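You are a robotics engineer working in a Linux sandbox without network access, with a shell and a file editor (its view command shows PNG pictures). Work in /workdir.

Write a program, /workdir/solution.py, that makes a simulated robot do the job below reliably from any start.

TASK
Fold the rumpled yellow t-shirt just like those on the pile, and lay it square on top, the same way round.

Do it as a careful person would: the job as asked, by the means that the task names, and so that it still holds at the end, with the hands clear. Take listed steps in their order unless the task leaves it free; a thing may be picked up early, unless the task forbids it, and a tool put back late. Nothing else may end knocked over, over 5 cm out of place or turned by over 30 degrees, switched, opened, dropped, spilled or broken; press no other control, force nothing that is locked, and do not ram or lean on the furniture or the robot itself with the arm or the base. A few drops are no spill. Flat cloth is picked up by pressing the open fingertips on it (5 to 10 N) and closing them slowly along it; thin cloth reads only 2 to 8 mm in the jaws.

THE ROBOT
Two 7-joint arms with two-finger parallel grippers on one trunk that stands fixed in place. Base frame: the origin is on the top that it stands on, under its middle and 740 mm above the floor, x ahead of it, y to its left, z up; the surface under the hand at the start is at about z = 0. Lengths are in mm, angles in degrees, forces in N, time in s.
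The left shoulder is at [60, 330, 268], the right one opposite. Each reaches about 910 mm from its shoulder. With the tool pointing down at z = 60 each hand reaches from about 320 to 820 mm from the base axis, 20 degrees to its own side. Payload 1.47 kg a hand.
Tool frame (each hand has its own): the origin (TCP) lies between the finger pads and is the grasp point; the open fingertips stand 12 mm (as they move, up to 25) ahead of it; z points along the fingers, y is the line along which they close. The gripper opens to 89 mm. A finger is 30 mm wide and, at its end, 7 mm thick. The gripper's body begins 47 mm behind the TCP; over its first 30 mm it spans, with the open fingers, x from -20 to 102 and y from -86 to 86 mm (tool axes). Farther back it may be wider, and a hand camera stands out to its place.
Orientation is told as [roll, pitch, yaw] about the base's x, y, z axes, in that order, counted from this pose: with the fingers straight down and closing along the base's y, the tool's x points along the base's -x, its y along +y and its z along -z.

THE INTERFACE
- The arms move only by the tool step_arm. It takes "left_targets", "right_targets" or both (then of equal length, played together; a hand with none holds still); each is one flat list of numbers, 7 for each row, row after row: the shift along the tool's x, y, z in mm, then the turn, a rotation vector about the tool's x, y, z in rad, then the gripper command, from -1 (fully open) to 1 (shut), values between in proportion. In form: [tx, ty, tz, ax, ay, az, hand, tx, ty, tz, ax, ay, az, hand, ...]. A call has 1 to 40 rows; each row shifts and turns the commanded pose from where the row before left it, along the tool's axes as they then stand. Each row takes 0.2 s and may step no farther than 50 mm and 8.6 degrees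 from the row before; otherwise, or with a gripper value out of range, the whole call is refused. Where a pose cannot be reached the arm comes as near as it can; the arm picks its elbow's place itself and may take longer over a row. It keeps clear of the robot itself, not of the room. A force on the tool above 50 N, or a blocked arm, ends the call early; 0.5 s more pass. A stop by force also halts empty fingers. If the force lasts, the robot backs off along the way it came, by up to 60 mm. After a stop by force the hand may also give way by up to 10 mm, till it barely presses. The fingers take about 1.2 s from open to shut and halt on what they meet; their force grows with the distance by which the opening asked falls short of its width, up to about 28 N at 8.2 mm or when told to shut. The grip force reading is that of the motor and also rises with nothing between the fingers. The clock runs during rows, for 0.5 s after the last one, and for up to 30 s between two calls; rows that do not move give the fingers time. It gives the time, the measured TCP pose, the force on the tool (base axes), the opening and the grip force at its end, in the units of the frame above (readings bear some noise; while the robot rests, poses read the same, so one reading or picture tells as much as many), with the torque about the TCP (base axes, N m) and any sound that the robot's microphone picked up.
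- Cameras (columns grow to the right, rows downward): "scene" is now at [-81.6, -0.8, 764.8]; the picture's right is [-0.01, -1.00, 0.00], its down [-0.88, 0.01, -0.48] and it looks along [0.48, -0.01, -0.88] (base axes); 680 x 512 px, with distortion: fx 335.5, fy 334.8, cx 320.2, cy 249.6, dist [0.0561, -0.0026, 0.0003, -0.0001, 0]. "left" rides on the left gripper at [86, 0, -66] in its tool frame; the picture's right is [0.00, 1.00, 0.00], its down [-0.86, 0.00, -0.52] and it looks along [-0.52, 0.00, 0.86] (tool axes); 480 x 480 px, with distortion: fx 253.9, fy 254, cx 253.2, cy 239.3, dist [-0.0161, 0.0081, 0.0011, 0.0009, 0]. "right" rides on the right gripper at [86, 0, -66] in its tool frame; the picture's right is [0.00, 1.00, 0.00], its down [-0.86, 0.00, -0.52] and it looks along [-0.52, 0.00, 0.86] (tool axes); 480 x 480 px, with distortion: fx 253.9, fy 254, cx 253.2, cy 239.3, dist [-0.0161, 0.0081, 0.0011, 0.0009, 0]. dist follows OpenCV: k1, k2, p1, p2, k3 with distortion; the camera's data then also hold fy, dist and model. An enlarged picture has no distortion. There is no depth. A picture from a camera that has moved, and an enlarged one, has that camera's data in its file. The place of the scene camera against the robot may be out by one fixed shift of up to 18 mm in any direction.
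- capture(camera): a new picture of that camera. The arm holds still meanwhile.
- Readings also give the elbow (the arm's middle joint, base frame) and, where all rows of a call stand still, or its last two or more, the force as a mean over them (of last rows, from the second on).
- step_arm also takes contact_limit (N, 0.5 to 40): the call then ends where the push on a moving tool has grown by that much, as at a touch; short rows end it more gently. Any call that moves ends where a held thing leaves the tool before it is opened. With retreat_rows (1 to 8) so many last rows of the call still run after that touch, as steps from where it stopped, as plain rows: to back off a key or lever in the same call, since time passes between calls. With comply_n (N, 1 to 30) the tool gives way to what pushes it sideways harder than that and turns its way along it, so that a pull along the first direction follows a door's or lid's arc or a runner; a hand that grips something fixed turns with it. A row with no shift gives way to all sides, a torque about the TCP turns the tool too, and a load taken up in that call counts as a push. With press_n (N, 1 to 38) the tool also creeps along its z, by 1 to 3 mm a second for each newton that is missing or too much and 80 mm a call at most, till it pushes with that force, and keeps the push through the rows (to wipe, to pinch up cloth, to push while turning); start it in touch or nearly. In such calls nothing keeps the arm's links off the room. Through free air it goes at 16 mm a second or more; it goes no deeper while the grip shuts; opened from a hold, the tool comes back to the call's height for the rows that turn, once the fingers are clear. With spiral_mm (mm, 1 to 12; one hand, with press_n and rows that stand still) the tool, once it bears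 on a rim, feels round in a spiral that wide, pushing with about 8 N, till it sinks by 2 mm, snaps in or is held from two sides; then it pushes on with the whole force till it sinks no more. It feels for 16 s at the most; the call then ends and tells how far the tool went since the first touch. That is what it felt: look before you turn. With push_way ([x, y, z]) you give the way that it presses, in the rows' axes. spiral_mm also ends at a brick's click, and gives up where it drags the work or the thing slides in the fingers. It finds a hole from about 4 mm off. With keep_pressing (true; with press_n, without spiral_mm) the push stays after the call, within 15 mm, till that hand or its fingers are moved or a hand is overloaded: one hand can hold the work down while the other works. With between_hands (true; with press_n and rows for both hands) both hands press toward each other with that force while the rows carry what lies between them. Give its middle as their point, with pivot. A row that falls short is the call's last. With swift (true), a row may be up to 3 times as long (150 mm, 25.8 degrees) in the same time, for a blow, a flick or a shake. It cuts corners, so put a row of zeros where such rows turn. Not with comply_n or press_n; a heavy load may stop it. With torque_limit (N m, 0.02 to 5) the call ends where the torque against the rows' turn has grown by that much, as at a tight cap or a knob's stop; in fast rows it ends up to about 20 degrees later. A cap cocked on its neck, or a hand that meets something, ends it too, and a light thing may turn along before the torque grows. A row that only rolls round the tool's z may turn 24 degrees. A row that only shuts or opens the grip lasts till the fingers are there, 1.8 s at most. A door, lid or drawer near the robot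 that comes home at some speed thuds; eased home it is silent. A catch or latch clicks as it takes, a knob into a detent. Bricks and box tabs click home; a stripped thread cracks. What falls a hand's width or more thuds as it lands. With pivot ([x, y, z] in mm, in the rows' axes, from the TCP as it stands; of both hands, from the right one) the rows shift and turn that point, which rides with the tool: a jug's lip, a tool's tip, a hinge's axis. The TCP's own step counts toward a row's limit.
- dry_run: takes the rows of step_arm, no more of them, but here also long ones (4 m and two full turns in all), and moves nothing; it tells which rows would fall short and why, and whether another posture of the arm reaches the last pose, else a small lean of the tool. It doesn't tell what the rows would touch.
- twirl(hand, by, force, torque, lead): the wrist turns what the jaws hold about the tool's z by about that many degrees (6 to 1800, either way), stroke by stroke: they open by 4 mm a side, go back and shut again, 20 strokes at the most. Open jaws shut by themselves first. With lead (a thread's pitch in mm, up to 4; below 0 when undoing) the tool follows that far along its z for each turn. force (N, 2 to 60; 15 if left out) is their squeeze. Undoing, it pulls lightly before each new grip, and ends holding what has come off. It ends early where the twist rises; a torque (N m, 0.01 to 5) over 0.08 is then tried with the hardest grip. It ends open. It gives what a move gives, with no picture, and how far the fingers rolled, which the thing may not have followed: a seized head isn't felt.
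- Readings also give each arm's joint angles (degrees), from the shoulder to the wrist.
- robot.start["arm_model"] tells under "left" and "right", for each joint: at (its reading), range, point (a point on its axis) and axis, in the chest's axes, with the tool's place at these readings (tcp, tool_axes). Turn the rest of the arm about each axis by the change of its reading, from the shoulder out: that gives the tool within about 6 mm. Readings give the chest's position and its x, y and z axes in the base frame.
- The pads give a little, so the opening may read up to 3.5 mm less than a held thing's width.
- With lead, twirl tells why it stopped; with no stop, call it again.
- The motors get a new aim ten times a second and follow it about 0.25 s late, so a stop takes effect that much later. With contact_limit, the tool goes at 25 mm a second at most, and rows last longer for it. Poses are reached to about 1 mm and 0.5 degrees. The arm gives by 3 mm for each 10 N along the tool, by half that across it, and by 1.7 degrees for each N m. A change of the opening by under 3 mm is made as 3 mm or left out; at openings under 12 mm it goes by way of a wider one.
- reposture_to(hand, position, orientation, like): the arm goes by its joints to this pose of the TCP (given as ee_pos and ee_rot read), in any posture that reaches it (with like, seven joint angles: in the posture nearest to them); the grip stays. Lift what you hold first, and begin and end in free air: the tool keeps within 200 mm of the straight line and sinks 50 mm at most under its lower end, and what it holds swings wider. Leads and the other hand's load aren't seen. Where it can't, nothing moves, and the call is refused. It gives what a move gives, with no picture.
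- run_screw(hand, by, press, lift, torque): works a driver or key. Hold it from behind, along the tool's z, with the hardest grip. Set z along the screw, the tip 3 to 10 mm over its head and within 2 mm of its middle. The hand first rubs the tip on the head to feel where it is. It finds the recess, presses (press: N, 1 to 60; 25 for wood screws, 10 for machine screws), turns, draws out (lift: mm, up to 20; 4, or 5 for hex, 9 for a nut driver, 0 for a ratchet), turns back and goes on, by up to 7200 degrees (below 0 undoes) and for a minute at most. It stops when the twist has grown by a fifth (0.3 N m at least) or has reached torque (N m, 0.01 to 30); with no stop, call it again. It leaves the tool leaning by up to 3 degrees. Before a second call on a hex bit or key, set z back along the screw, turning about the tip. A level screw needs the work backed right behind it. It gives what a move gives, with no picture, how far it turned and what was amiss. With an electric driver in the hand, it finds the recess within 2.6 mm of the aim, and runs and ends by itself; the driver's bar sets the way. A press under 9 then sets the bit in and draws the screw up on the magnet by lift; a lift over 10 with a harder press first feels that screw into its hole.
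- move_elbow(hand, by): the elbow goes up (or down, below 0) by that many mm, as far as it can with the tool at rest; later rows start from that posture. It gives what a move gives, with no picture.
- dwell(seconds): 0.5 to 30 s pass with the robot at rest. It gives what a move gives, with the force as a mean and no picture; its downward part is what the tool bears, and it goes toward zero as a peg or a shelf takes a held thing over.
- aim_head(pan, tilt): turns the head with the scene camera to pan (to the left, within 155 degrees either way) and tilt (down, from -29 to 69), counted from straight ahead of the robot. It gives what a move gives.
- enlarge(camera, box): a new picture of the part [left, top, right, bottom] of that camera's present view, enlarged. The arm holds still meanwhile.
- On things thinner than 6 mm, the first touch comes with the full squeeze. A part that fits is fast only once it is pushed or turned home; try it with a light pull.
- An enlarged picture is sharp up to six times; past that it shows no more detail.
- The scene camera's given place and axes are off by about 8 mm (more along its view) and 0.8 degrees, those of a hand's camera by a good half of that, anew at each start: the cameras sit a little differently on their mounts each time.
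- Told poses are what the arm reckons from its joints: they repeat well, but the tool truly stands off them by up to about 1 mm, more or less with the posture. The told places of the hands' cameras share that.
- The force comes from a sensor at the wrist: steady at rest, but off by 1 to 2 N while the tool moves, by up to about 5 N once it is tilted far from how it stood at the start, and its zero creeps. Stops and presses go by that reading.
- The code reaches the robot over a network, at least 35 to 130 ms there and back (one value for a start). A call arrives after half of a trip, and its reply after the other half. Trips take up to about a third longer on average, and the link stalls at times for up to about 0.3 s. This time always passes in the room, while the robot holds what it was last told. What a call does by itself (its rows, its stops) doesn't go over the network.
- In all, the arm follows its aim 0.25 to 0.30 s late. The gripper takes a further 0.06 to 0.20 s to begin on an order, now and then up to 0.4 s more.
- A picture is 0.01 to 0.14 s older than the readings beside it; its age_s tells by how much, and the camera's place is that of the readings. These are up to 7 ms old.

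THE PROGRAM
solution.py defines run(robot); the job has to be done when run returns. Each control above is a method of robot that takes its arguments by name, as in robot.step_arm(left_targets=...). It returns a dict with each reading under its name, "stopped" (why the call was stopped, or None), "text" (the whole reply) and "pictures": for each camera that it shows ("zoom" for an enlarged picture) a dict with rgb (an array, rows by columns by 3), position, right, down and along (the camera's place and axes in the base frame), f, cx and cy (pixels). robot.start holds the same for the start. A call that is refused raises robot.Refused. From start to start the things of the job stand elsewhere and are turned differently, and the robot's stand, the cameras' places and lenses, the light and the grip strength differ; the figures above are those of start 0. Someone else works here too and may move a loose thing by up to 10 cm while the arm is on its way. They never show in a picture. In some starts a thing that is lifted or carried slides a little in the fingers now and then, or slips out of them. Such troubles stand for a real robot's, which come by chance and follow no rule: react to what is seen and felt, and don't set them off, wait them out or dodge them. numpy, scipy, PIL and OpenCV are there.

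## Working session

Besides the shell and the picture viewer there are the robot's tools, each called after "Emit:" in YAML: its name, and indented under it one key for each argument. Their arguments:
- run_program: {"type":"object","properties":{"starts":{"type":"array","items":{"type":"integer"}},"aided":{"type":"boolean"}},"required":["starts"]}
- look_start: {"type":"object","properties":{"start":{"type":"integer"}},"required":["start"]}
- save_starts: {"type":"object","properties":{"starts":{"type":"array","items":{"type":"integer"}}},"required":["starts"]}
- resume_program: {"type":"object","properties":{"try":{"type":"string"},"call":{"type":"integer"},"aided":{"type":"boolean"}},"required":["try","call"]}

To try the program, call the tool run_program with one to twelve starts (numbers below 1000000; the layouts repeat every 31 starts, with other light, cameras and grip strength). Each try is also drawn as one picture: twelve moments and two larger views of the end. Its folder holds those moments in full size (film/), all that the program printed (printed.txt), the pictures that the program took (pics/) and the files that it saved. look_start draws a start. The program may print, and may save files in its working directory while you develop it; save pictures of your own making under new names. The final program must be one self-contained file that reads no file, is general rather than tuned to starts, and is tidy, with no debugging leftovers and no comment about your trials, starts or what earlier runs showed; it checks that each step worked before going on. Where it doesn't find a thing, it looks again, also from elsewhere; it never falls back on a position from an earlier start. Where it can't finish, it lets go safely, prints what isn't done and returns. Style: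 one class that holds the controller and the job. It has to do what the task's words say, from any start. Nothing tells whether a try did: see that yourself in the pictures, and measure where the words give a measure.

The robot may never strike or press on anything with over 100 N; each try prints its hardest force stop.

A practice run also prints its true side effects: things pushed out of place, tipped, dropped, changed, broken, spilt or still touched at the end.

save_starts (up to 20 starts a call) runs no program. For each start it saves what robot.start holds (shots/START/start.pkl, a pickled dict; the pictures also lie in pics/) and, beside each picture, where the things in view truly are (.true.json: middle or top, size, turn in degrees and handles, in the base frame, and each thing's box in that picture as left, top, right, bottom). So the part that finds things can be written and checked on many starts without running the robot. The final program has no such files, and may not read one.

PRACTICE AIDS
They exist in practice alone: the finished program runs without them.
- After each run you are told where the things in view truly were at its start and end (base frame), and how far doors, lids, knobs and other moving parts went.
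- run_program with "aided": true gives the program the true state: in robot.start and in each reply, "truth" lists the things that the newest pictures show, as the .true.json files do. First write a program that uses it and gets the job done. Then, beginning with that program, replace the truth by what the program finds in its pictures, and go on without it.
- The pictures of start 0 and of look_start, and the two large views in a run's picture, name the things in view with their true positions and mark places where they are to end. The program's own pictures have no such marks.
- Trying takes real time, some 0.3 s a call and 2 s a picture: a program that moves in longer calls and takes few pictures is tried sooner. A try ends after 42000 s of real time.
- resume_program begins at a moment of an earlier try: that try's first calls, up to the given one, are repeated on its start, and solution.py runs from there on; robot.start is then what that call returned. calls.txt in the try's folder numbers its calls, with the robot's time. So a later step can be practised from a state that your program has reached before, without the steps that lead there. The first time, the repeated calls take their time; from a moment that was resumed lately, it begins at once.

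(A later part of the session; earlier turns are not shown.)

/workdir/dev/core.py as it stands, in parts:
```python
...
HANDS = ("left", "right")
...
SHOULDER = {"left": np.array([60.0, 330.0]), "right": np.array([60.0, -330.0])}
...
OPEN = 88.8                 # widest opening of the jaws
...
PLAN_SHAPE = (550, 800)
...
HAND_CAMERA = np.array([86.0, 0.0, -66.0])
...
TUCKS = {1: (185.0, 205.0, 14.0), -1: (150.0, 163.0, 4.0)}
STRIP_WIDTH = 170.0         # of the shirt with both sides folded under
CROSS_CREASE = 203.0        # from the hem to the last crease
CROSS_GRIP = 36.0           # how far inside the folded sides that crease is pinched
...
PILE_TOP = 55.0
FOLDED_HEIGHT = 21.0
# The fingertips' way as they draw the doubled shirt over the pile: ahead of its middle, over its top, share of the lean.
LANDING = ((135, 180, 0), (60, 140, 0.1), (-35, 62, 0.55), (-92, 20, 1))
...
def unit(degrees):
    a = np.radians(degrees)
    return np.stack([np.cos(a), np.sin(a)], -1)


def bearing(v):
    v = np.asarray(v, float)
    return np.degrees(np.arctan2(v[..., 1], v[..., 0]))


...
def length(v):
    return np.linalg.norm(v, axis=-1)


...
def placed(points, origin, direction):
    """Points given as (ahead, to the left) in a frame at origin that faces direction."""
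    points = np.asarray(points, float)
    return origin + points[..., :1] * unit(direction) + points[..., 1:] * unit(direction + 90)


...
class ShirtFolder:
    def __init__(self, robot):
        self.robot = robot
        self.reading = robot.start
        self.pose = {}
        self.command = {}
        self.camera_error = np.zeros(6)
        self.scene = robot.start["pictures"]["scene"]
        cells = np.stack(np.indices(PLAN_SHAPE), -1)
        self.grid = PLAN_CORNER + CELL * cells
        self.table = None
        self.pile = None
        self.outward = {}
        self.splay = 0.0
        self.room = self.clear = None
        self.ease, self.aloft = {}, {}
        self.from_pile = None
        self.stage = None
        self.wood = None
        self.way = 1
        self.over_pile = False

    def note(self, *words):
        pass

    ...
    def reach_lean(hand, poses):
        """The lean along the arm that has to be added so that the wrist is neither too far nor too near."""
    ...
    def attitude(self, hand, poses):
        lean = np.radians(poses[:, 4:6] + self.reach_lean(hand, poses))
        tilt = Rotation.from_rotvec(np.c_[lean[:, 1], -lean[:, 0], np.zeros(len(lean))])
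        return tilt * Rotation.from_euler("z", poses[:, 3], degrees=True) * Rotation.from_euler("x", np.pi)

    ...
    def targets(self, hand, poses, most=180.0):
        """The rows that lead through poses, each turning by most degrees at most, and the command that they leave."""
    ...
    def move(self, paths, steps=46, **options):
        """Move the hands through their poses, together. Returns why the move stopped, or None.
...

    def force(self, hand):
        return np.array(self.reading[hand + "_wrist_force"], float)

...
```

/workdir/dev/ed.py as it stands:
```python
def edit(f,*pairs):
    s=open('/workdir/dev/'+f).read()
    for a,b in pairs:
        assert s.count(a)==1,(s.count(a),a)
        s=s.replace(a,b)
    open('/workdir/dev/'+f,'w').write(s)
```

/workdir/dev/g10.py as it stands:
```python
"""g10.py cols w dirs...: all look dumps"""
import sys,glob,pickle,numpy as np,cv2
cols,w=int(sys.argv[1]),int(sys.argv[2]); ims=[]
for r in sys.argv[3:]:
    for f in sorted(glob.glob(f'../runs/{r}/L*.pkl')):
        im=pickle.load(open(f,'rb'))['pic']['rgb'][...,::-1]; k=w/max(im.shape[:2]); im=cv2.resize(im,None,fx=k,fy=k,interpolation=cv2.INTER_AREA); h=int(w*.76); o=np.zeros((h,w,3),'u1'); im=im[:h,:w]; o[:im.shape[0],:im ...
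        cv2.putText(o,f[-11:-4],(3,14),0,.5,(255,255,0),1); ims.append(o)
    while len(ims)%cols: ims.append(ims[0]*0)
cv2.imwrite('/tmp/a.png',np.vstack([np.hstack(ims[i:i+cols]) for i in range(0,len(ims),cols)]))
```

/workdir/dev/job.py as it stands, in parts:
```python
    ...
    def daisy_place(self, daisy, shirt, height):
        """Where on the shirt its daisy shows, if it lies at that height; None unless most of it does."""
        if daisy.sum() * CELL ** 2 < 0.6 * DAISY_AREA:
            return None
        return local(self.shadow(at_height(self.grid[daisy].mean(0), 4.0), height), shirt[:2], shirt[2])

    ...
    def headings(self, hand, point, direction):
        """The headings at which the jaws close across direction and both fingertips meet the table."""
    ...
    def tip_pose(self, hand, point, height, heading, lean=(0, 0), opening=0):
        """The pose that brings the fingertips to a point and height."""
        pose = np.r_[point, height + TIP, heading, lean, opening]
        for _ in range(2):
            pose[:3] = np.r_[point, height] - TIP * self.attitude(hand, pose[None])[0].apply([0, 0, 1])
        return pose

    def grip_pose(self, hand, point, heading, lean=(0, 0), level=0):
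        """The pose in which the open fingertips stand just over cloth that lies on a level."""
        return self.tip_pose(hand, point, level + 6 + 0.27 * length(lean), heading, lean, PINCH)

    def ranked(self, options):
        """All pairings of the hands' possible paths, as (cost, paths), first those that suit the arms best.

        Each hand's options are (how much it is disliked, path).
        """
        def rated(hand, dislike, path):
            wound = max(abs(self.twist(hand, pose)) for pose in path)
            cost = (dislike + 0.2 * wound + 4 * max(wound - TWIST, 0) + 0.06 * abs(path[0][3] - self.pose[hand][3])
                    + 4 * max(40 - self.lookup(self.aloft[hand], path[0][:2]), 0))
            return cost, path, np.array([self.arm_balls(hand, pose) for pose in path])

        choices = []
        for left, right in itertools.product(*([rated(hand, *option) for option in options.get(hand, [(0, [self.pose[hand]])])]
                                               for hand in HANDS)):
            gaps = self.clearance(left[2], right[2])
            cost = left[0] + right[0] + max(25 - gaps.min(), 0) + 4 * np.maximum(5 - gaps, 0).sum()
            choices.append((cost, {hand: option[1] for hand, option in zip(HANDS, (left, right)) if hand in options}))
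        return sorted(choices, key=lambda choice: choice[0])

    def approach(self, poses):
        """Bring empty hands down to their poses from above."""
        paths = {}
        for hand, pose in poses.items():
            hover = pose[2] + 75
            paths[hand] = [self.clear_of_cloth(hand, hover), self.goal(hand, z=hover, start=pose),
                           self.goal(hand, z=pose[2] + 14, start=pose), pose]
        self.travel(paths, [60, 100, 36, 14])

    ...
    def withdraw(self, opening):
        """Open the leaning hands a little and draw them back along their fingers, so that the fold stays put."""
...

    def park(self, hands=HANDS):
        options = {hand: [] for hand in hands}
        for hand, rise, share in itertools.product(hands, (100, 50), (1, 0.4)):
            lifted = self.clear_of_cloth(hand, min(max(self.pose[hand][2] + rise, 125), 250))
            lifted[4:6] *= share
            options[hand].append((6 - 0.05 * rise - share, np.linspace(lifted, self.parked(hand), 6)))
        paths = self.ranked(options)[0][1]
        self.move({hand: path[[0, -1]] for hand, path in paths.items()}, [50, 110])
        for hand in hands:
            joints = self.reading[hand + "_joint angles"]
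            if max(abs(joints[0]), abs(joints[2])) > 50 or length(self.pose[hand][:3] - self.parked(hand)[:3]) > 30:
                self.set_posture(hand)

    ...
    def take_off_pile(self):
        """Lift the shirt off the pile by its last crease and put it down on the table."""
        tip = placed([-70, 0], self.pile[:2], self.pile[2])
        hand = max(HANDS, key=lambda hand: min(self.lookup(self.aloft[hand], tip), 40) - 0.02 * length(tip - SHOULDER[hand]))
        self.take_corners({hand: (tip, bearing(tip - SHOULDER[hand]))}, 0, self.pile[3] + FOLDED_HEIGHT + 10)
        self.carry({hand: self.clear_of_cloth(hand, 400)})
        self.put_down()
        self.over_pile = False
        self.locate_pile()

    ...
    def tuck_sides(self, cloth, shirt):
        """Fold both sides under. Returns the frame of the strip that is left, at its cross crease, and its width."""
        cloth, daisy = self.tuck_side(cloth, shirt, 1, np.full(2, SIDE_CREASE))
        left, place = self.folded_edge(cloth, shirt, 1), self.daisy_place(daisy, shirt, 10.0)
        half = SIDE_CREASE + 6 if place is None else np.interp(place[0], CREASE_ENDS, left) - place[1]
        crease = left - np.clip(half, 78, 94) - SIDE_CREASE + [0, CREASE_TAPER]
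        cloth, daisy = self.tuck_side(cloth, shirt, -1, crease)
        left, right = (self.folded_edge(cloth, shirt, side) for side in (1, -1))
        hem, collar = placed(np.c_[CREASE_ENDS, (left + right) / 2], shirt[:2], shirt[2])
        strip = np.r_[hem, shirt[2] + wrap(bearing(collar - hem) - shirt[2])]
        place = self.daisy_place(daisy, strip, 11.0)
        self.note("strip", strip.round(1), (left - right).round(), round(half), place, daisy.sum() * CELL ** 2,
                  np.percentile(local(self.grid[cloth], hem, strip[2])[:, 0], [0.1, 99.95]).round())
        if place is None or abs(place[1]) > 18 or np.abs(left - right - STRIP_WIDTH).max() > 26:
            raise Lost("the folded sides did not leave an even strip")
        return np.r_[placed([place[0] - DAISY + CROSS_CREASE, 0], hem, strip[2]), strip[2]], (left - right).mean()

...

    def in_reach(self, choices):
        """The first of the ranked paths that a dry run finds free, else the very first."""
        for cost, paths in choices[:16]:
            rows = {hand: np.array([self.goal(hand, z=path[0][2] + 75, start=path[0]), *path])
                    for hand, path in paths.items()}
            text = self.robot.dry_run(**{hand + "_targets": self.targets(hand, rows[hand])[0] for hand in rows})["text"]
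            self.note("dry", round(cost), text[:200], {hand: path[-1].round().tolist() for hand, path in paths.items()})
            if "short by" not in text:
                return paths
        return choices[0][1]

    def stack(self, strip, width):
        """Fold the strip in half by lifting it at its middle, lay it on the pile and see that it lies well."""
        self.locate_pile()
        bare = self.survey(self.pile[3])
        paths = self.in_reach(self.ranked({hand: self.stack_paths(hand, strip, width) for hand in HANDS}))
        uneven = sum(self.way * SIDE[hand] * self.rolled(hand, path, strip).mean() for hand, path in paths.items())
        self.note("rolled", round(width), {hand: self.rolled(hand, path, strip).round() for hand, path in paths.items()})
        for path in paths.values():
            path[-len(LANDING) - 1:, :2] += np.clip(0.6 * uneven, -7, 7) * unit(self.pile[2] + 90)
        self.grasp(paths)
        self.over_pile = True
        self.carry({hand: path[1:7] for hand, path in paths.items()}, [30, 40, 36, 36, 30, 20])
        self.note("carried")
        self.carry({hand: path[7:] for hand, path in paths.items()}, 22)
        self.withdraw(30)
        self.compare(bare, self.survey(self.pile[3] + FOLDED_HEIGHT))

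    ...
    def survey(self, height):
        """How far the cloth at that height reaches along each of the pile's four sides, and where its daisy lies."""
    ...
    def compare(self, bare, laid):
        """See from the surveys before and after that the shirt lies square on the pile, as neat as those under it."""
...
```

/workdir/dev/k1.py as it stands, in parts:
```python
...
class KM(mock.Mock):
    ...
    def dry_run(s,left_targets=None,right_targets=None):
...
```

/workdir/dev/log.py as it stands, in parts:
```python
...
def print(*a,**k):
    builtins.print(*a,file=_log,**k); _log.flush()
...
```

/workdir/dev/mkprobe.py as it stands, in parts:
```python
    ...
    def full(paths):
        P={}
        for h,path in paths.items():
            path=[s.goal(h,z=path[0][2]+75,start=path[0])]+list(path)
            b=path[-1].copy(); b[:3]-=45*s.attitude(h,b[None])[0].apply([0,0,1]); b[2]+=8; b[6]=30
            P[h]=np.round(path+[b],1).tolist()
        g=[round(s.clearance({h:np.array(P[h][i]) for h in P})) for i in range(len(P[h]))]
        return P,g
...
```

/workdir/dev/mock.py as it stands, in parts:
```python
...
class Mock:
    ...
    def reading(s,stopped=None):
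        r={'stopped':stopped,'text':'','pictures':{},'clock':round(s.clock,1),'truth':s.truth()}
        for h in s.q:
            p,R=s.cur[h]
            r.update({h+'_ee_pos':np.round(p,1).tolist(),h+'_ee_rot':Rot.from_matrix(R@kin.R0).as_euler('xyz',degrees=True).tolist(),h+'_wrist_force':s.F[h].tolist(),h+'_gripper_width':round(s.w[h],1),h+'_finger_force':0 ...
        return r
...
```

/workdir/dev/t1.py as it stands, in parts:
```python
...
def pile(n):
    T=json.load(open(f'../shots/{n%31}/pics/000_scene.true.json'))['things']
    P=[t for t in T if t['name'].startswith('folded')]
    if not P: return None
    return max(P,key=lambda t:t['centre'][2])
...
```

View /tmp/a.png

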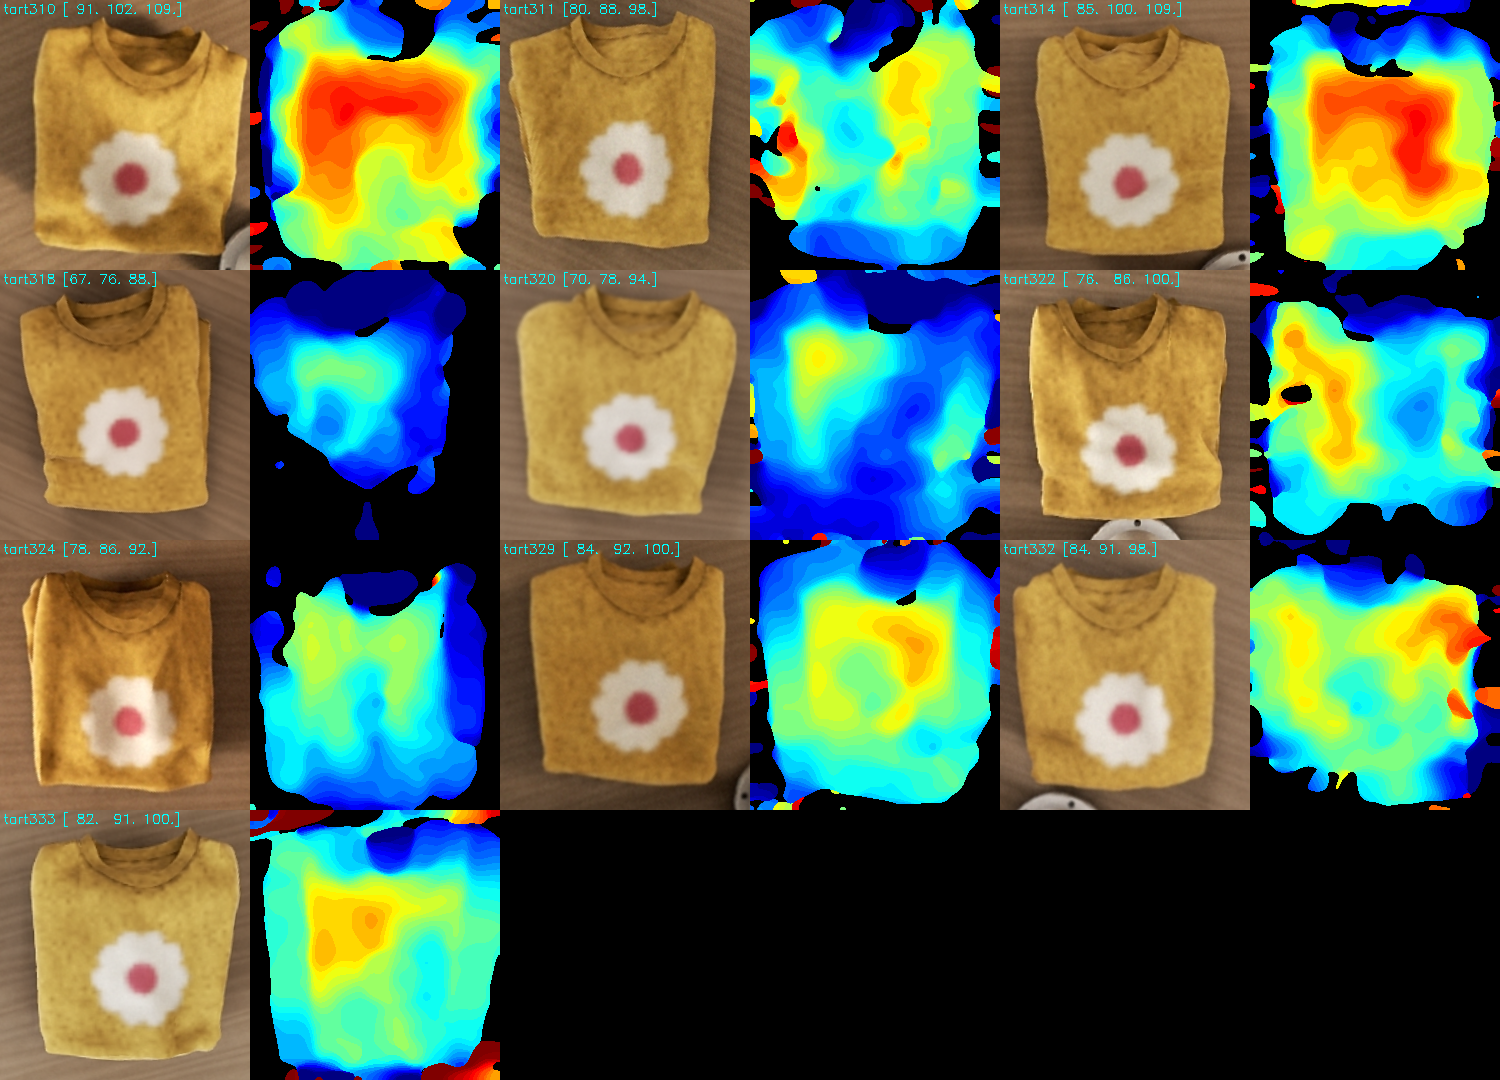

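```bash
cd /workdir; for s in 310 311 314 318 320 322 324 329 332 333; do echo == $s; awk '/^Starting over: forced/{f=1} f&&/^take/{n++} f&&n==1&&(/^take/||/^t=/||/^   /){print}' runs/022_start$s/log.txt | head -$([ $s = 310 ] && echo 16 || echo 7) | grep -v "^t=" | cut -c1-170; done
```

```text
== 310
take {'right': [222.0, -220.0, 120.0, 34.0, -17.0, -11.0, 50.0]} 82
     r [222, -220, 120, 34, -17, -11, 50] at [222.0, -219.3, 120.0] miss 0.6 F [0.1, 0.0, 0.3] w 50.3 0.1 q [17, -30, 17, 161, 8, 69, -8]
     r [222, -220, 120, 34, -17, -11, 0] at [215.5, -224.6, 94.9] miss 26.6 F [1.5, 0.5, 6.1] w 0.0 0.1 q [18, -29, 18, 165, 9, 63, -8]
   TEXT right joints allow a turn about the tool's z of: [220.0, -240.0]
     r [216, -225, 95, 34, -16, -11, 45] at [215.7, -224.4, 95.4] miss 0.6 F [-0.3, 0.7, 1.3] w 44.4 0.0 q [18, -29, 18, 165, 9, 63, -8]
     r [210, -227, 120, 34, -17, -11, 50] at [209.2, -228.4, 118.0] miss 2.8 F [0.5, 0.4, 0.4] w 50.0 0.0 q [18, -34, 16, 164, 8, 70, -8]
     r [209, -228, 118, 34, -17, -11, 0] at [202.7, -232.6, 99.2] miss 20.1 F [0.1, 0.0, 0.3] w 0.0 23.2 q [19, -33, 17, 167, 9, 66, -8]
   TEXT right joints allow a turn about the tool's z of: [220.0, -240.0]
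     l [370, 340, 330, 0, 0, 0, 45] at [368.8, 339.8, 329.1] miss 1.5 F [-0.3, -0.2, 0.0] w 45.1 0.0 q [31, -37, -23, 130, -14, 85, 13]
     r [203, -233, 99, 34, -17, -11, 45] at [203.0, -232.5, 99.3] miss 0.3 F [-0.3, 0.4, 0.4] w 44.8 0.0 q [19, -33, 17, 166, 9, 66, -8]
== 311
take {'right': [522.0, -338.0, 116.0, -1.0, 0.0, -0.0, 50.0]} 23
     r [522, -338, 116, -1, 0, 0, 50] at [521.5, -338.5, 115.0] miss 1.8 F [0.1, -0.4, 0.5] w 49.9 0.1 q [-1, 8, 0, 128, 0, 45, 0]
     r [522, -338, 116, -1, 0, 0, 0] at [523.3, -338.4, 95.6] miss 20.7 F [-0.8, 0.0, 7.0] w 3.5 28.2 q [-1, 10, 0, 128, 0, 42, 0]
   TEXT right joints allow a turn about the tool's z of: [180.0, -180.0] | stops so far: 1, the hardest at 70 N
== 314
take {'right': [203.0, -203.0, 120.0, 42.0, -15.0, -13.0, 50.0]} 98
     r [203, -203, 120, 42, -15, -13, 50] at [204.0, -202.8, 119.9] miss 0.9 F [0.3, 0.0, 0.4] w 49.9 0.1 q [21, -32, 21, 162, 10, 69, -10]
     r [203, -203, 120, 42, -15, -13, 0] at [197.4, -208.1, 96.8] miss 24.8 F [0.9, -1.8, 7.5] w 2.9 9.6 q [22, -31, 22, 165, 11, 64, -10]
   TEXT right joints allow a turn about the tool's z of: [230.0, -240.0]
== 318
take {'left': [391.0, 523.0, 116.0, 30.0, 0.0, 0.0, 50.0]} 25
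     l [391, 523, 116, 30, 0, 0, 50] at [390.5, 523.7, 116.0] miss 1.1 F [-0.1, 0.1, -0.5] w 50.4 0.0 q [-13, -6, -18, 144, -3, 42, 2]
     l [391, 523, 116, 30, 0, 0, 0] at [391.3, 524.6, 94.0] miss 22.4 F [-0.6, 0.7, 6.3] w 3.6 17.5 q [-12, -3, -18, 145, -2, 38, 1]
   TEXT left joints allow a turn about the tool's z of: [170.0, -170.0]
== 320
take {'left': [696.0, 55.0, 116.0, -23.0, 0.0, -0.0, 50.0]} 25
     l [696, 55, 116, -23, 0, 0, 50] at [695.1, 55.4, 116.8] miss 1.0 F [-0.9, -0.8, 0.1] w 50.4 0.1 q [4, 59, 40, 54, -35, 76, 14]
     l [696, 55, 116, -23, 0, 0, 0] at [696.8, 55.7, 91.1] miss 25.2 F [-2.3, 1.2, 6.9] w 0.0 3.2 q [4, 61, 39, 55, -35, 73, 14]
   TEXT left joints allow a turn about the tool's z of: [190.0, -170.0]
== 322
take {'right': [197.0, -315.0, 114.0, 6.0, 0.0, 0.0, 50.0]} 293
     r [197, -315, 114, 6, 0, 0, 50] at [196.0, -315.5, 113.6] miss 1.2 F [0.1, 0.3, 0.0] w 49.6 0.0 q [18, -38, -13, 168, -6, 76, 6]
     r [197, -315, 114, 6, 0, 0, 0] at [187.1, -315.9, 96.4] miss 20.1 F [-0.3, 0.8, 7.6] w 4.0 28.3 q [17, -38, -13, 171, -7, 72, 6]
   TEXT right joints allow a turn about the tool's z of: [200.0, -240.0]
== 324
take {'right': [290.0, -269.0, 116.0, 15.0, 0.0, 0.0, 50.0]} 24
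     r [290, -269, 116, 15, 0, 0, 50] at [288.6, -269.9, 117.1] miss 1.6 F [-0.4, -0.4, 0.2] w 50.2 0.1 q [0, -42, 17, 170, 14, 52, -11]
     r [290, -269, 116, 15, 0, 0, 0] at [289.4, -269.3, 92.4] miss 23.9 F [0.3, -1.6, 7.0] w 5.9 12.5 q [1, -37, 18, 172, 15, 44, -10]
   TEXT right joints allow a turn about the tool's z of: [190.0, -220.0]
== 329
take {'right': [206.0, -179.0, 116.0, 46.0, 0.0, 0.0, 50.0]} 26
     r [206, -179, 116, 46, 0, 0, 50] at [207.1, -179.8, 115.5] miss 1.3 F [-0.6, -0.7, 0.3] w 50.1 0.1 q [14, -58, 38, 173, 36, 64, -27]
     r [206, -179, 116, 46, 0, 0, 0] at [208.0, -178.4, 93.0] miss 23.4 F [0.1, -0.5, 7.1] w 3.9 27.3 q [18, -52, 38, 176, 35, 55, -25]
   TEXT right joints allow a turn about the tool's z of: [0.0, -220.0]
== 332
take {'right': [243.0, -378.0, 120.0, -15.0, -19.0, 5.0, 50.0]} 109
     r [243, -378, 120, -15, -19, 5, 50] at [242.9, -378.6, 119.7] miss 0.8 F [0.5, 0.2, 0.9] w 50.0 0.1 q [-3, -31, -12, 162, -6, 69, 5]
     r [243, -378, 120, -15, -19, 5, 0] at [235.8, -376.4, 97.2] miss 24.1 F [0.6, -1.5, 6.5] w 6.1 11.7 q [-4, -30, -12, 166, -6, 64, 5]
   TEXT right joints allow a turn about the tool's z of: [240.0, -240.0]
== 333
take {'left': [459.0, 207.0, 116.0, -17.0, 0.0, -0.0, 50.0]} 24
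     l [459, 207, 116, -17, 0, 0, 50] at [459.2, 206.6, 116.6] miss 0.6 F [-0.2, 0.1, 0.3] w 49.6 0.1 q [7, 0, 10, 137, 0, 43, 0]
     l [459, 207, 116, -17, 0, 0, 0] at [461.0, 206.6, 94.9] miss 21.5 F [-1.0, 0.7, 7.6] w 4.1 27.9 q [7, 3, 10, 138, -1, 39, 1]
   TEXT left joints allow a turn about the tool's z of: [170.0, -170.0]
```

```bash
cd /workdir/dev; python3 g10.py 6 260 022_start337 022_start339
```

```text
(no output)
```

View /tmp/a.png

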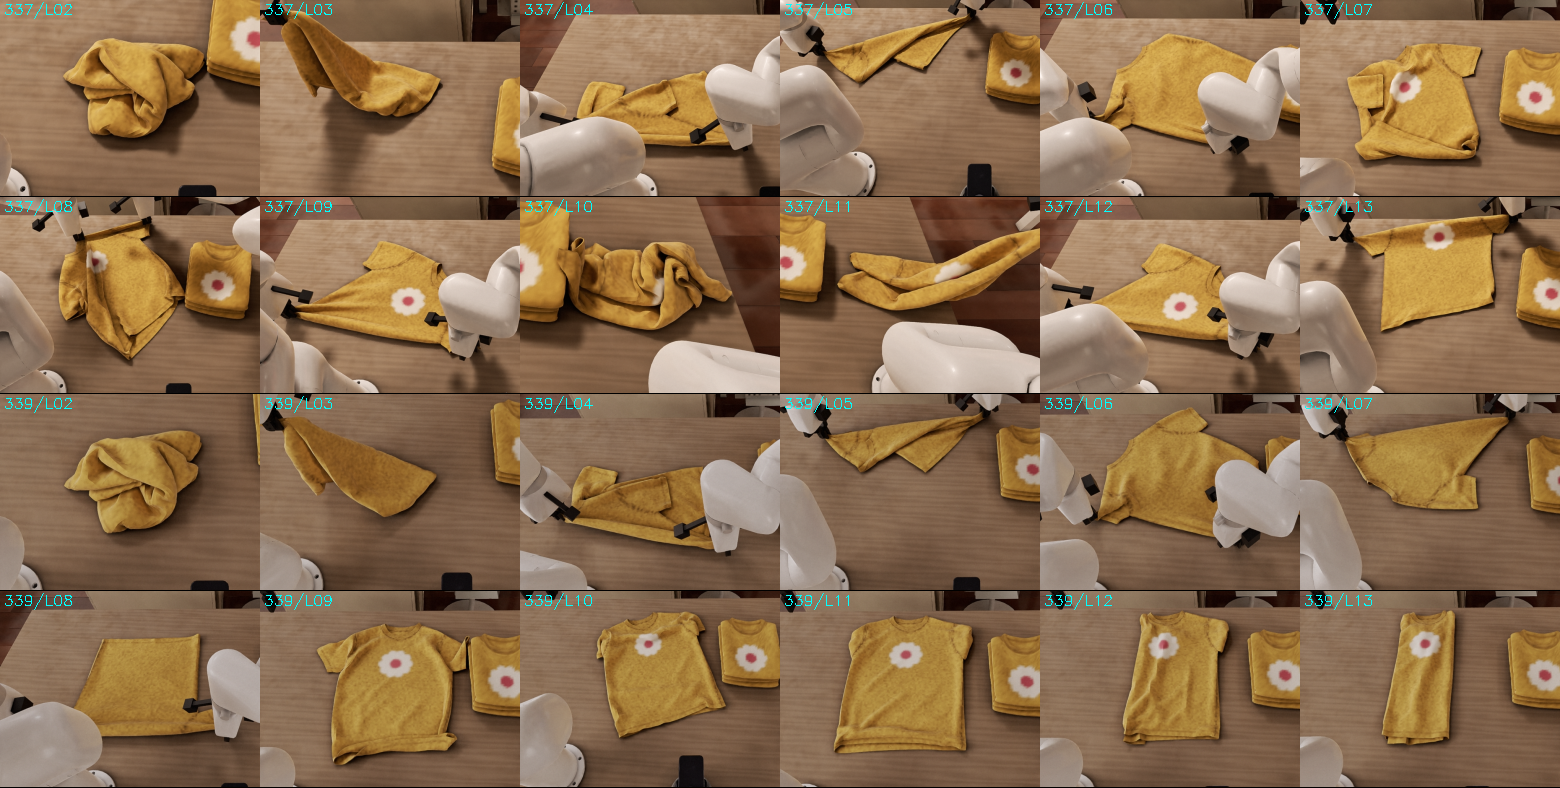

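```bash
cd /workdir/dev; cp core.py core_v8.py; cp job.py job_v8.py; cat > e9.py <<'E'
from ed import edit
edit('core.py',
("CROSS_CREASE = 203.0 ","CROSS_CREASE = 206.0 "),
("FOLDED_HEIGHT = 21.0\n","LAID_HEIGHT = 30.0          # from the pile's top to the outline of the shirt that is laid on it\nPATS = (50.0, 8.0)          # how far ahead of the pile's middle that shirt is patted down\n"),
("        self.over_pile = False\n","        self.over_pile = False\n        self.pile_grips = itertools.cycle(([-65, 0], [-30, 0], [40, 40], [40, -40]))\n"),
("""    def force(self, hand):""",'''    def reachable(self, paths):
        """Whether a dry run finds these paths free for the arms."""
        text = self.robot.dry_run(**{hand + "_targets": self.targets(hand, np.atleast_2d(path))[0]
                                     for hand, path in paths.items()})["text"]
        self.note("dry", text[:200], {hand: np.atleast_2d(path)[-1].round().tolist() for hand, path in paths.items()})
        return "short by" not in text

    def force(self, hand):'''))
edit('job.py',
('''    def approach(self, poses):''','''    def handiest(self, options):
        """The hand and path that suit best, of the options(hand) that each hand has for working alone."""
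        choices = [self.ranked({hand: options(hand)})[0] for hand in HANDS]
        (hand, path), = min(choices, key=lambda choice: choice[0])[1].items()
        return hand, path

    def in_reach(self, choices):
        """The first of the ranked paths that a dry run finds free, else the very first."""
        for _, paths in choices[:16]:
            if self.reachable({hand: [self.goal(hand, z=path[0][2] + 75, start=path[0]), *path]
                               for hand, path in paths.items()}):
                return paths
        return choices[0][1]

    def approach(self, poses):'''),
('''    def in_reach(self, choices):
        """The first of the ranked paths that a dry run finds free, else the very first."""
        for cost, paths in choices[:16]:
            rows = {hand: np.array([self.goal(hand, z=path[0][2] + 75, start=path[0]), *path])
                    for hand, path in paths.items()}
            text = self.robot.dry_run(**{hand + "_targets": self.targets(hand, rows[hand])[0] for hand in rows})["text"]
            self.note("dry", round(cost), text[:200], {hand: path[-1].round().tolist() for hand, path in paths.items()})
            if "short by" not in text:
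                return paths
        return choices[0][1]

    def stack(''','''    def pat(self):
        """Press the laid shirt down with the open fingertips, where its folded sleeves lift it."""
        points = placed([[ahead, 0] for ahead in PATS], self.pile[:2], self.pile[2])
        hand, path = self.handiest(lambda hand: [
            (0.03 * length(points[0] - SHOULDER[hand]),
             [self.tip_pose(hand, point, self.pile[3] + rise, heading, opening=80) for point in points for rise in (65, 0)])
            for heading in self.headings(hand, points[0], self.pile[2])])
        for above, below in zip(path[::2], path[1::2]):
            self.move({hand: above}, 80)
            self.move({hand: below}, 12, contact_limit=7)
            self.move({hand: above}, 30)
        self.park([hand])

    def stack('''),
("        self.compare(bare, self.survey(self.pile[3] + FOLDED_HEIGHT))","        self.pat()\n        self.compare(bare, self.survey(self.pile[3] + LAID_HEIGHT))"),
('''        choices = []
        for hand in HANDS:
            options = []
            for heading in bearing(self.pile[:2] - SHOULDER[hand]) + np.array([0, -50, 50, -95, 95]):
                pose = np.r_[self.pile[:2], 340, heading, 15 * unit(heading), OPEN]
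                for _ in range(3):
                    pose[:3] = np.r_[self.pile[:2], 430] - self.attitude(hand, pose[None])[0].apply(HAND_CAMERA)
                options.append((4 * length(self.reach_lean(hand, pose)), [pose]))
            choices += self.ranked({hand: options})[:1]
        (hand, path), = min(choices, key=lambda choice: choice[0])[1].items()
''','''        def options(hand):
            for heading in bearing(self.pile[:2] - SHOULDER[hand]) + np.array([0, -50, 50, -95, 95]):
                pose = np.r_[self.pile[:2], 340, heading, 15 * unit(heading), OPEN]
                for _ in range(3):
                    pose[:3] = np.r_[self.pile[:2], 430] - self.attitude(hand, pose[None])[0].apply(HAND_CAMERA)
                yield 4 * length(self.reach_lean(hand, pose)), [pose]

        hand, path = self.handiest(options)
'''),
('''        """Lift the shirt off the pile by its last crease and put it down on the table."""
        tip = placed([-70, 0], self.pile[:2], self.pile[2])''','''        """Lift the shirt off the pile, each time by another part, and put it down on the table."""
        tip = placed(next(self.pile_grips), self.pile[:2], self.pile[2])'''),
("0, self.pile[3] + FOLDED_HEIGHT + 10)","0, self.pile[3] + 16)"),
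("place = self.daisy_place(daisy, strip, 11.0)","place = self.daisy_place(daisy, strip, 16.0)"),
('''    def park(self, hands=HANDS):
''','''    def raise_hand(self, hand):
        """Bring a hand that is stuck low up into free air, by the first way that is open to its arm."""
        for shift, share in itertools.product(([0, 0], [60, 0], [40, 60], [40, -60], [130, 0], [-50, 0]), (1, 0)):
            pose = self.pose[hand]
            if pose[2] > 190:
                return
            goal = self.goal(hand, placed(shift, pose[:2], bearing(pose[:2] - SHOULDER[hand])), 230, lean=share * pose[4:6])
            if self.reachable({hand: goal}):
                self.move({hand: goal})

    def park(self, hands=HANDS):
'''),
('''[50, 110])
        for hand in hands:
''','''[50, 110])
        for hand in 2 * hands:
            self.raise_hand(hand)
        for hand in hands:
'''))
E
python3 e9.py; grep -n FOLDED_HEIGHT core.py job.py log.py; cat > x1.py <<'E'


class Exp(Logged):
    limit=200
    def set_posture(s,hand):
        z=s.pose[hand][2] if hand in s.pose else None
        super().set_posture(hand); print('reposture',hand,z,s.reading['stopped'],s.reading['clock'],s.reading['text'][-120:].replace('\n',' | '))
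    def raise_hand(s,hand):
        pose=s.pose[hand]
        if pose[2]<190:
            print('STUCK',pose.round())
            for shift, share in itertools.product(([0, 0], [60, 0], [40, 60], [40, -60], [130, 0], [-50, 0]), (1, 0)):
                goal = s.goal(hand, placed(shift, pose[:2], bearing(pose[:2] - SHOULDER[hand])), 230, lean=share * pose[4:6])
                print(shift,share,end=' '); s.reachable({hand:goal})
        super().raise_hand(hand)
    def work(s):
        rng=np.random.default_rng(int(s.reading['left_ee_pos'][0]*10))
        for h in HANDS: s.set_posture(h)
        s.pile=np.array([600,-400,0,55.]); s.from_pile=np.full(PLAN_SHAPE,500.); s.aloft={h:s.from_pile for h in HANDS}
        h='left'
        for i in range(3):
            r=rng.uniform(315,350); a=rng.uniform(-45,-20); p=SHOULDER[h]+r*unit(a); inward=unit(a+rng.uniform(-12,-2)); hd=bearing(inward)+90
            print('CASE',round(r),round(a),round(bearing(inward)))
            far,high,beyond=TUCKS[1]
            arc = ((30, 30, 0), (0.7 * far, 0.76 * high, 0), (far, high, 0), (70 - beyond, 58, 0.5), (14 - beyond, 14, 1))
            p=p+17*inward
            path=[s.grip_pose(h,p,hd)]+[s.tip_pose(h,p+x*inward,z,hd,share*45*inward) for x,z,share in arc]
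            s.approach({h:path[0]})
            s.move({h:path[1:4]},30); s.move({h:path[4:]},22)
            s.withdraw(24)


def run(robot):
    import traceback
    try: Exp(robot).run()
    except Timeout: print('TIMEOUT')
    except Exception: print(traceback.format_exc())
E
cat core.py job.py log.py x1.py > ../solution.py; python3 -c "import ast;ast.parse(open('../solution.py').read())"; sed -n 1,60p m2.py
```

```text
import mock,sys,os,runpy,shutil,numpy as np,traceback,time
st=int(sys.argv[1]); out=f'/tmp/mock/start{st}'; shutil.rmtree(out,ignore_errors=True); os.makedirs(out); os.chdir(out)
G={}; exec(open('/workdir/solution.py').read(),G)
if len(sys.argv)>2:
    m=mock.Mock(st,out,flat=np.array([400,0,0.])); s=G.get('Exp',G['Logged'])(m); s.limit=2000; s.prepare(); fr=np.array([185,0,0.])
    m.X=np.c_[G['placed'](m.V,fr[:2],0),np.full(len(m.V),2.)]; m.T=m.T
    c,d=s.look(G['placed'](G['SHIRT'],np.array([185,0]),0)); sh,ok=s.match_shirt(c,fr); print(sh,ok,d.sum()*4)
    strip=s.fill(G['placed'](np.array([[0,88],[440,88],[440,-88],[0,-88]]),sh[:2],sh[2])); dz=G['length'](s.grid-G['placed']([278,0],sh[:2],sh[2]))<45
    def fake():
        look=s.look; s.look=lambda a:(strip,dz); s.tuck_side=lambda *a:(strip,dz)
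        try: print(s.tuck_sides(c,sh))
        finally: s.look=look; del s.tuck_side
    def retake(dd):
        s.lay_out=lambda *a:(c,dd); s.place_to_fold=lambda *a:fr; print(s.lay_flat() is None); del s.lay_out,s.place_to_fold
    for f in (lambda:retake(dz),lambda:retake(dz&False),s.put_down,lambda:s.tuck_sides(c,sh),fake,lambda:s.stack(np.r_[G['placed']([203,0],sh[:2],sh[2]),sh[2]],178),s.put_down,s.take_off_pile,s.put_down,s.take_tip,s.put_down):
        t=time.process_time(); s.limit=9999
        try: f()
        except G['Lost'] as e: print('lost',e)
        print('step',round(time.process_time()-t,1))
else:
    m=mock.Mock(st,out); G['run'](m)
print(m.clock,len(m.issues))
```

Emit:
run_program:
  starts: [311,310,314,322,324,332]
  aided: true

```text
start 311: the program ran to its end; ended at 67 s after 57 calls; force stops 0; side effects: none; picture: runs/023_start311/film.png
truly, at the start (base frame, mm): daisy t-shirt middle [190.0, -10.0, 26.0], its own corners (two of the hem, then the upper outer ends) [[208.0, -5.0, 1.0], [148.0, 23.0, 1.0], [109.0, 41.0, 5.0], [286.0, -33.0, 1.0]], the middle of its top edge [125.0, 85.0, 1.0], 23% lying open; folded daisy t-shirt middle [518.0, -266.0, 52.0], turned -22.0 degrees; folded daisy t-shirt middle [518.0, -262.0, 31.0], turned -20.0 degrees; folded daisy t-shirt middle [521.0, -268.0, 10.0], turned -23.0 degrees
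truly, at the end (base frame, mm): daisy t-shirt middle [190.0, -10.0, 26.0], its own corners (two of the hem, then the upper outer ends) [[208.0, -5.0, 1.0], [148.0, 23.0, 1.0], [109.0, 41.0, 5.0], [286.0, -33.0, 1.0]], the middle of its top edge [125.0, 85.0, 1.0], 23% lying open; folded daisy t-shirt middle [518.0, -266.0, 52.0], turned -22.0 degrees; folded daisy t-shirt middle [518.0, -262.0, 31.0], turned -20.0 degrees; folded daisy t-shirt middle [521.0, -268.0, 10.0], turned -23.0 degrees

start 310: the program ran to its end; ended at 70 s after 88 calls; force stops 0; side effects: none; picture: runs/023_start310/film.png
truly, at the start (base frame, mm): daisy t-shirt middle [276.0, -11.0, 26.0], its own corners (two of the hem, then the upper outer ends) [[295.0, -12.0, 1.0], [245.0, 32.0, 1.0], [213.0, 60.0, 5.0], [361.0, -61.0, 1.0]], the middle of its top edge [240.0, 98.0, 1.0], 24% lying open; folded daisy t-shirt middle [280.0, -265.0, 52.0], turned -119.0 degrees; folded daisy t-shirt middle [285.0, -259.0, 31.0], turned -118.0 degrees; folded daisy t-shirt middle [277.0, -262.0, 10.0], turned -121.0 degrees
truly, at the end (base frame, mm): daisy t-shirt middle [276.0, -11.0, 26.0], its own corners (two of the hem, then the upper outer ends) [[295.0, -12.0, 1.0], [245.0, 32.0, 1.0], [213.0, 60.0, 5.0], [361.0, -61.0, 1.0]], the middle of its top edge [240.0, 98.0, 1.0], 24% lying open; folded daisy t-shirt middle [280.0, -265.0, 52.0], turned -119.0 degrees; folded daisy t-shirt middle [285.0, -259.0, 31.0], turned -118.0 degrees; folded daisy t-shirt middle [277.0, -262.0, 10.0], turned -121.0 degrees

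start 314: the program ran to its end; ended at 69 s after 60 calls; force stops 0; side effects: none; picture: runs/023_start314/film.png
truly, at the start (base frame, mm): daisy t-shirt middle [327.0, 125.0, 26.0], its own corners (two of the hem, then the upper outer ends) [[345.0, 122.0, 1.0], [300.0, 171.0, 1.0], [270.0, 201.0, 5.0], [407.0, 68.0, 1.0]], the middle of its top edge [300.0, 237.0, 1.0], 24% lying open; folded daisy t-shirt middle [274.0, -212.0, 52.0], turned -94.0 degrees; folded daisy t-shirt middle [280.0, -210.0, 31.0], turned -93.0 degrees; folded daisy t-shirt middle [274.0, -218.0, 10.0], turned -96.0 degrees
truly, at the end (base frame, mm): daisy t-shirt middle [323.0, 136.0, 19.0], its own corners (two of the hem, then the upper outer ends) [[341.0, 134.0, 1.0], [285.0, 177.0, 1.0], [253.0, 205.0, 6.0], [419.0, 74.0, 1.0]], the middle of its top edge [300.0, 262.0, 2.0], 28% lying open; folded daisy t-shirt middle [274.0, -212.0, 52.0], turned -94.0 degrees; folded daisy t-shirt middle [280.0, -210.0, 31.0], turned -93.0 degrees; folded daisy t-shirt middle [274.0, -218.0, 10.0], turned -96.0 degrees

start 322: the program ran to its end; ended at 64 s after 23 calls; force stops 0; side effects: none; picture: runs/023_start322/film.png
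truly, at the start (base frame, mm): daisy t-shirt middle [395.0, -13.0, 26.0], its own corners (two of the hem, then the upper outer ends) [[409.0, -26.0, 1.0], [401.0, 40.0, 1.0], [395.0, 82.0, 5.0], [426.0, -106.0, 1.0]], the middle of its top edge [441.0, 93.0, 1.0], 24% lying open; folded daisy t-shirt middle [261.0, -313.0, 52.0], turned -88.0 degrees; folded daisy t-shirt middle [268.0, -306.0, 31.0], turned -87.0 degrees; folded daisy t-shirt middle [262.0, -315.0, 10.0], turned -90.0 degrees
truly, at the end (base frame, mm): daisy t-shirt middle [395.0, -13.0, 26.0], its own corners (two of the hem, then the upper outer ends) [[409.0, -26.0, 1.0], [401.0, 40.0, 1.0], [395.0, 82.0, 5.0], [426.0, -106.0, 1.0]], the middle of its top edge [441.0, 93.0, 1.0], 24% lying open; folded daisy t-shirt middle [261.0, -313.0, 52.0], turned -88.0 degrees; folded daisy t-shirt middle [268.0, -306.0, 31.0], turned -87.0 degrees; folded daisy t-shirt middle [262.0, -315.0, 10.0], turned -90.0 degrees

start 324: the program ran to its end; ended at 70 s after 88 calls; force stops 0; side effects: none; picture: runs/023_start324/film.png
truly, at the start (base frame, mm): daisy t-shirt middle [239.0, 87.0, 26.0], its own corners (two of the hem, then the upper outer ends) [[257.0, 83.0, 1.0], [215.0, 135.0, 1.0], [188.0, 167.0, 5.0], [315.0, 24.0, 1.0]], the middle of its top edge [221.0, 201.0, 1.0], 24% lying open; folded daisy t-shirt middle [367.0, -277.0, 52.0], turned -96.0 degrees; folded daisy t-shirt middle [372.0, -276.0, 31.0], turned -95.0 degrees; folded daisy t-shirt middle [366.0, -284.0, 10.0], turned -97.0 degrees
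truly, at the end (base frame, mm): daisy t-shirt middle [239.0, 87.0, 26.0], its own corners (two of the hem, then the upper outer ends) [[257.0, 83.0, 1.0], [215.0, 135.0, 1.0], [188.0, 167.0, 5.0], [315.0, 24.0, 1.0]], the middle of its top edge [221.0, 201.0, 1.0], 24% lying open; folded daisy t-shirt middle [367.0, -277.0, 52.0], turned -96.0 degrees; folded daisy t-shirt middle [372.0, -276.0, 31.0], turned -95.0 degrees; folded daisy t-shirt middle [366.0, -284.0, 10.0], turned -97.0 degrees

start 332: the program ran to its end; ended at 79 s after 91 calls; force stops 0; side effects: none; picture: runs/023_start332/film.png
truly, at the start (base frame, mm): daisy t-shirt middle [226.0, 0.0, 26.0], its own corners (two of the hem, then the upper outer ends) [[244.0, -5.0, 1.0], [205.0, 49.0, 1.0], [179.0, 82.0, 5.0], [299.0, -67.0, 1.0]], the middle of its top edge [214.0, 114.0, 1.0], 24% lying open; folded daisy t-shirt middle [283.0, -331.0, 52.0], turned -72.0 degrees; folded daisy t-shirt middle [287.0, -325.0, 31.0], turned -70.0 degrees; folded daisy t-shirt middle [284.0, -330.0, 10.0], turned -73.0 degrees
truly, at the end (base frame, mm): daisy t-shirt middle [226.0, 0.0, 26.0], its own corners (two of the hem, then the upper outer ends) [[244.0, -5.0, 1.0], [205.0, 49.0, 1.0], [179.0, 82.0, 5.0], [299.0, -67.0, 1.0]], the middle of its top edge [214.0, 114.0, 1.0], 24% lying open; folded daisy t-shirt middle [283.0, -331.0, 52.0], turned -72.0 degrees; folded daisy t-shirt middle [287.0, -325.0, 31.0], turned -70.0 degrees; folded daisy t-shirt middle [284.0, -330.0, 10.0], turned -73.0 degrees
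```

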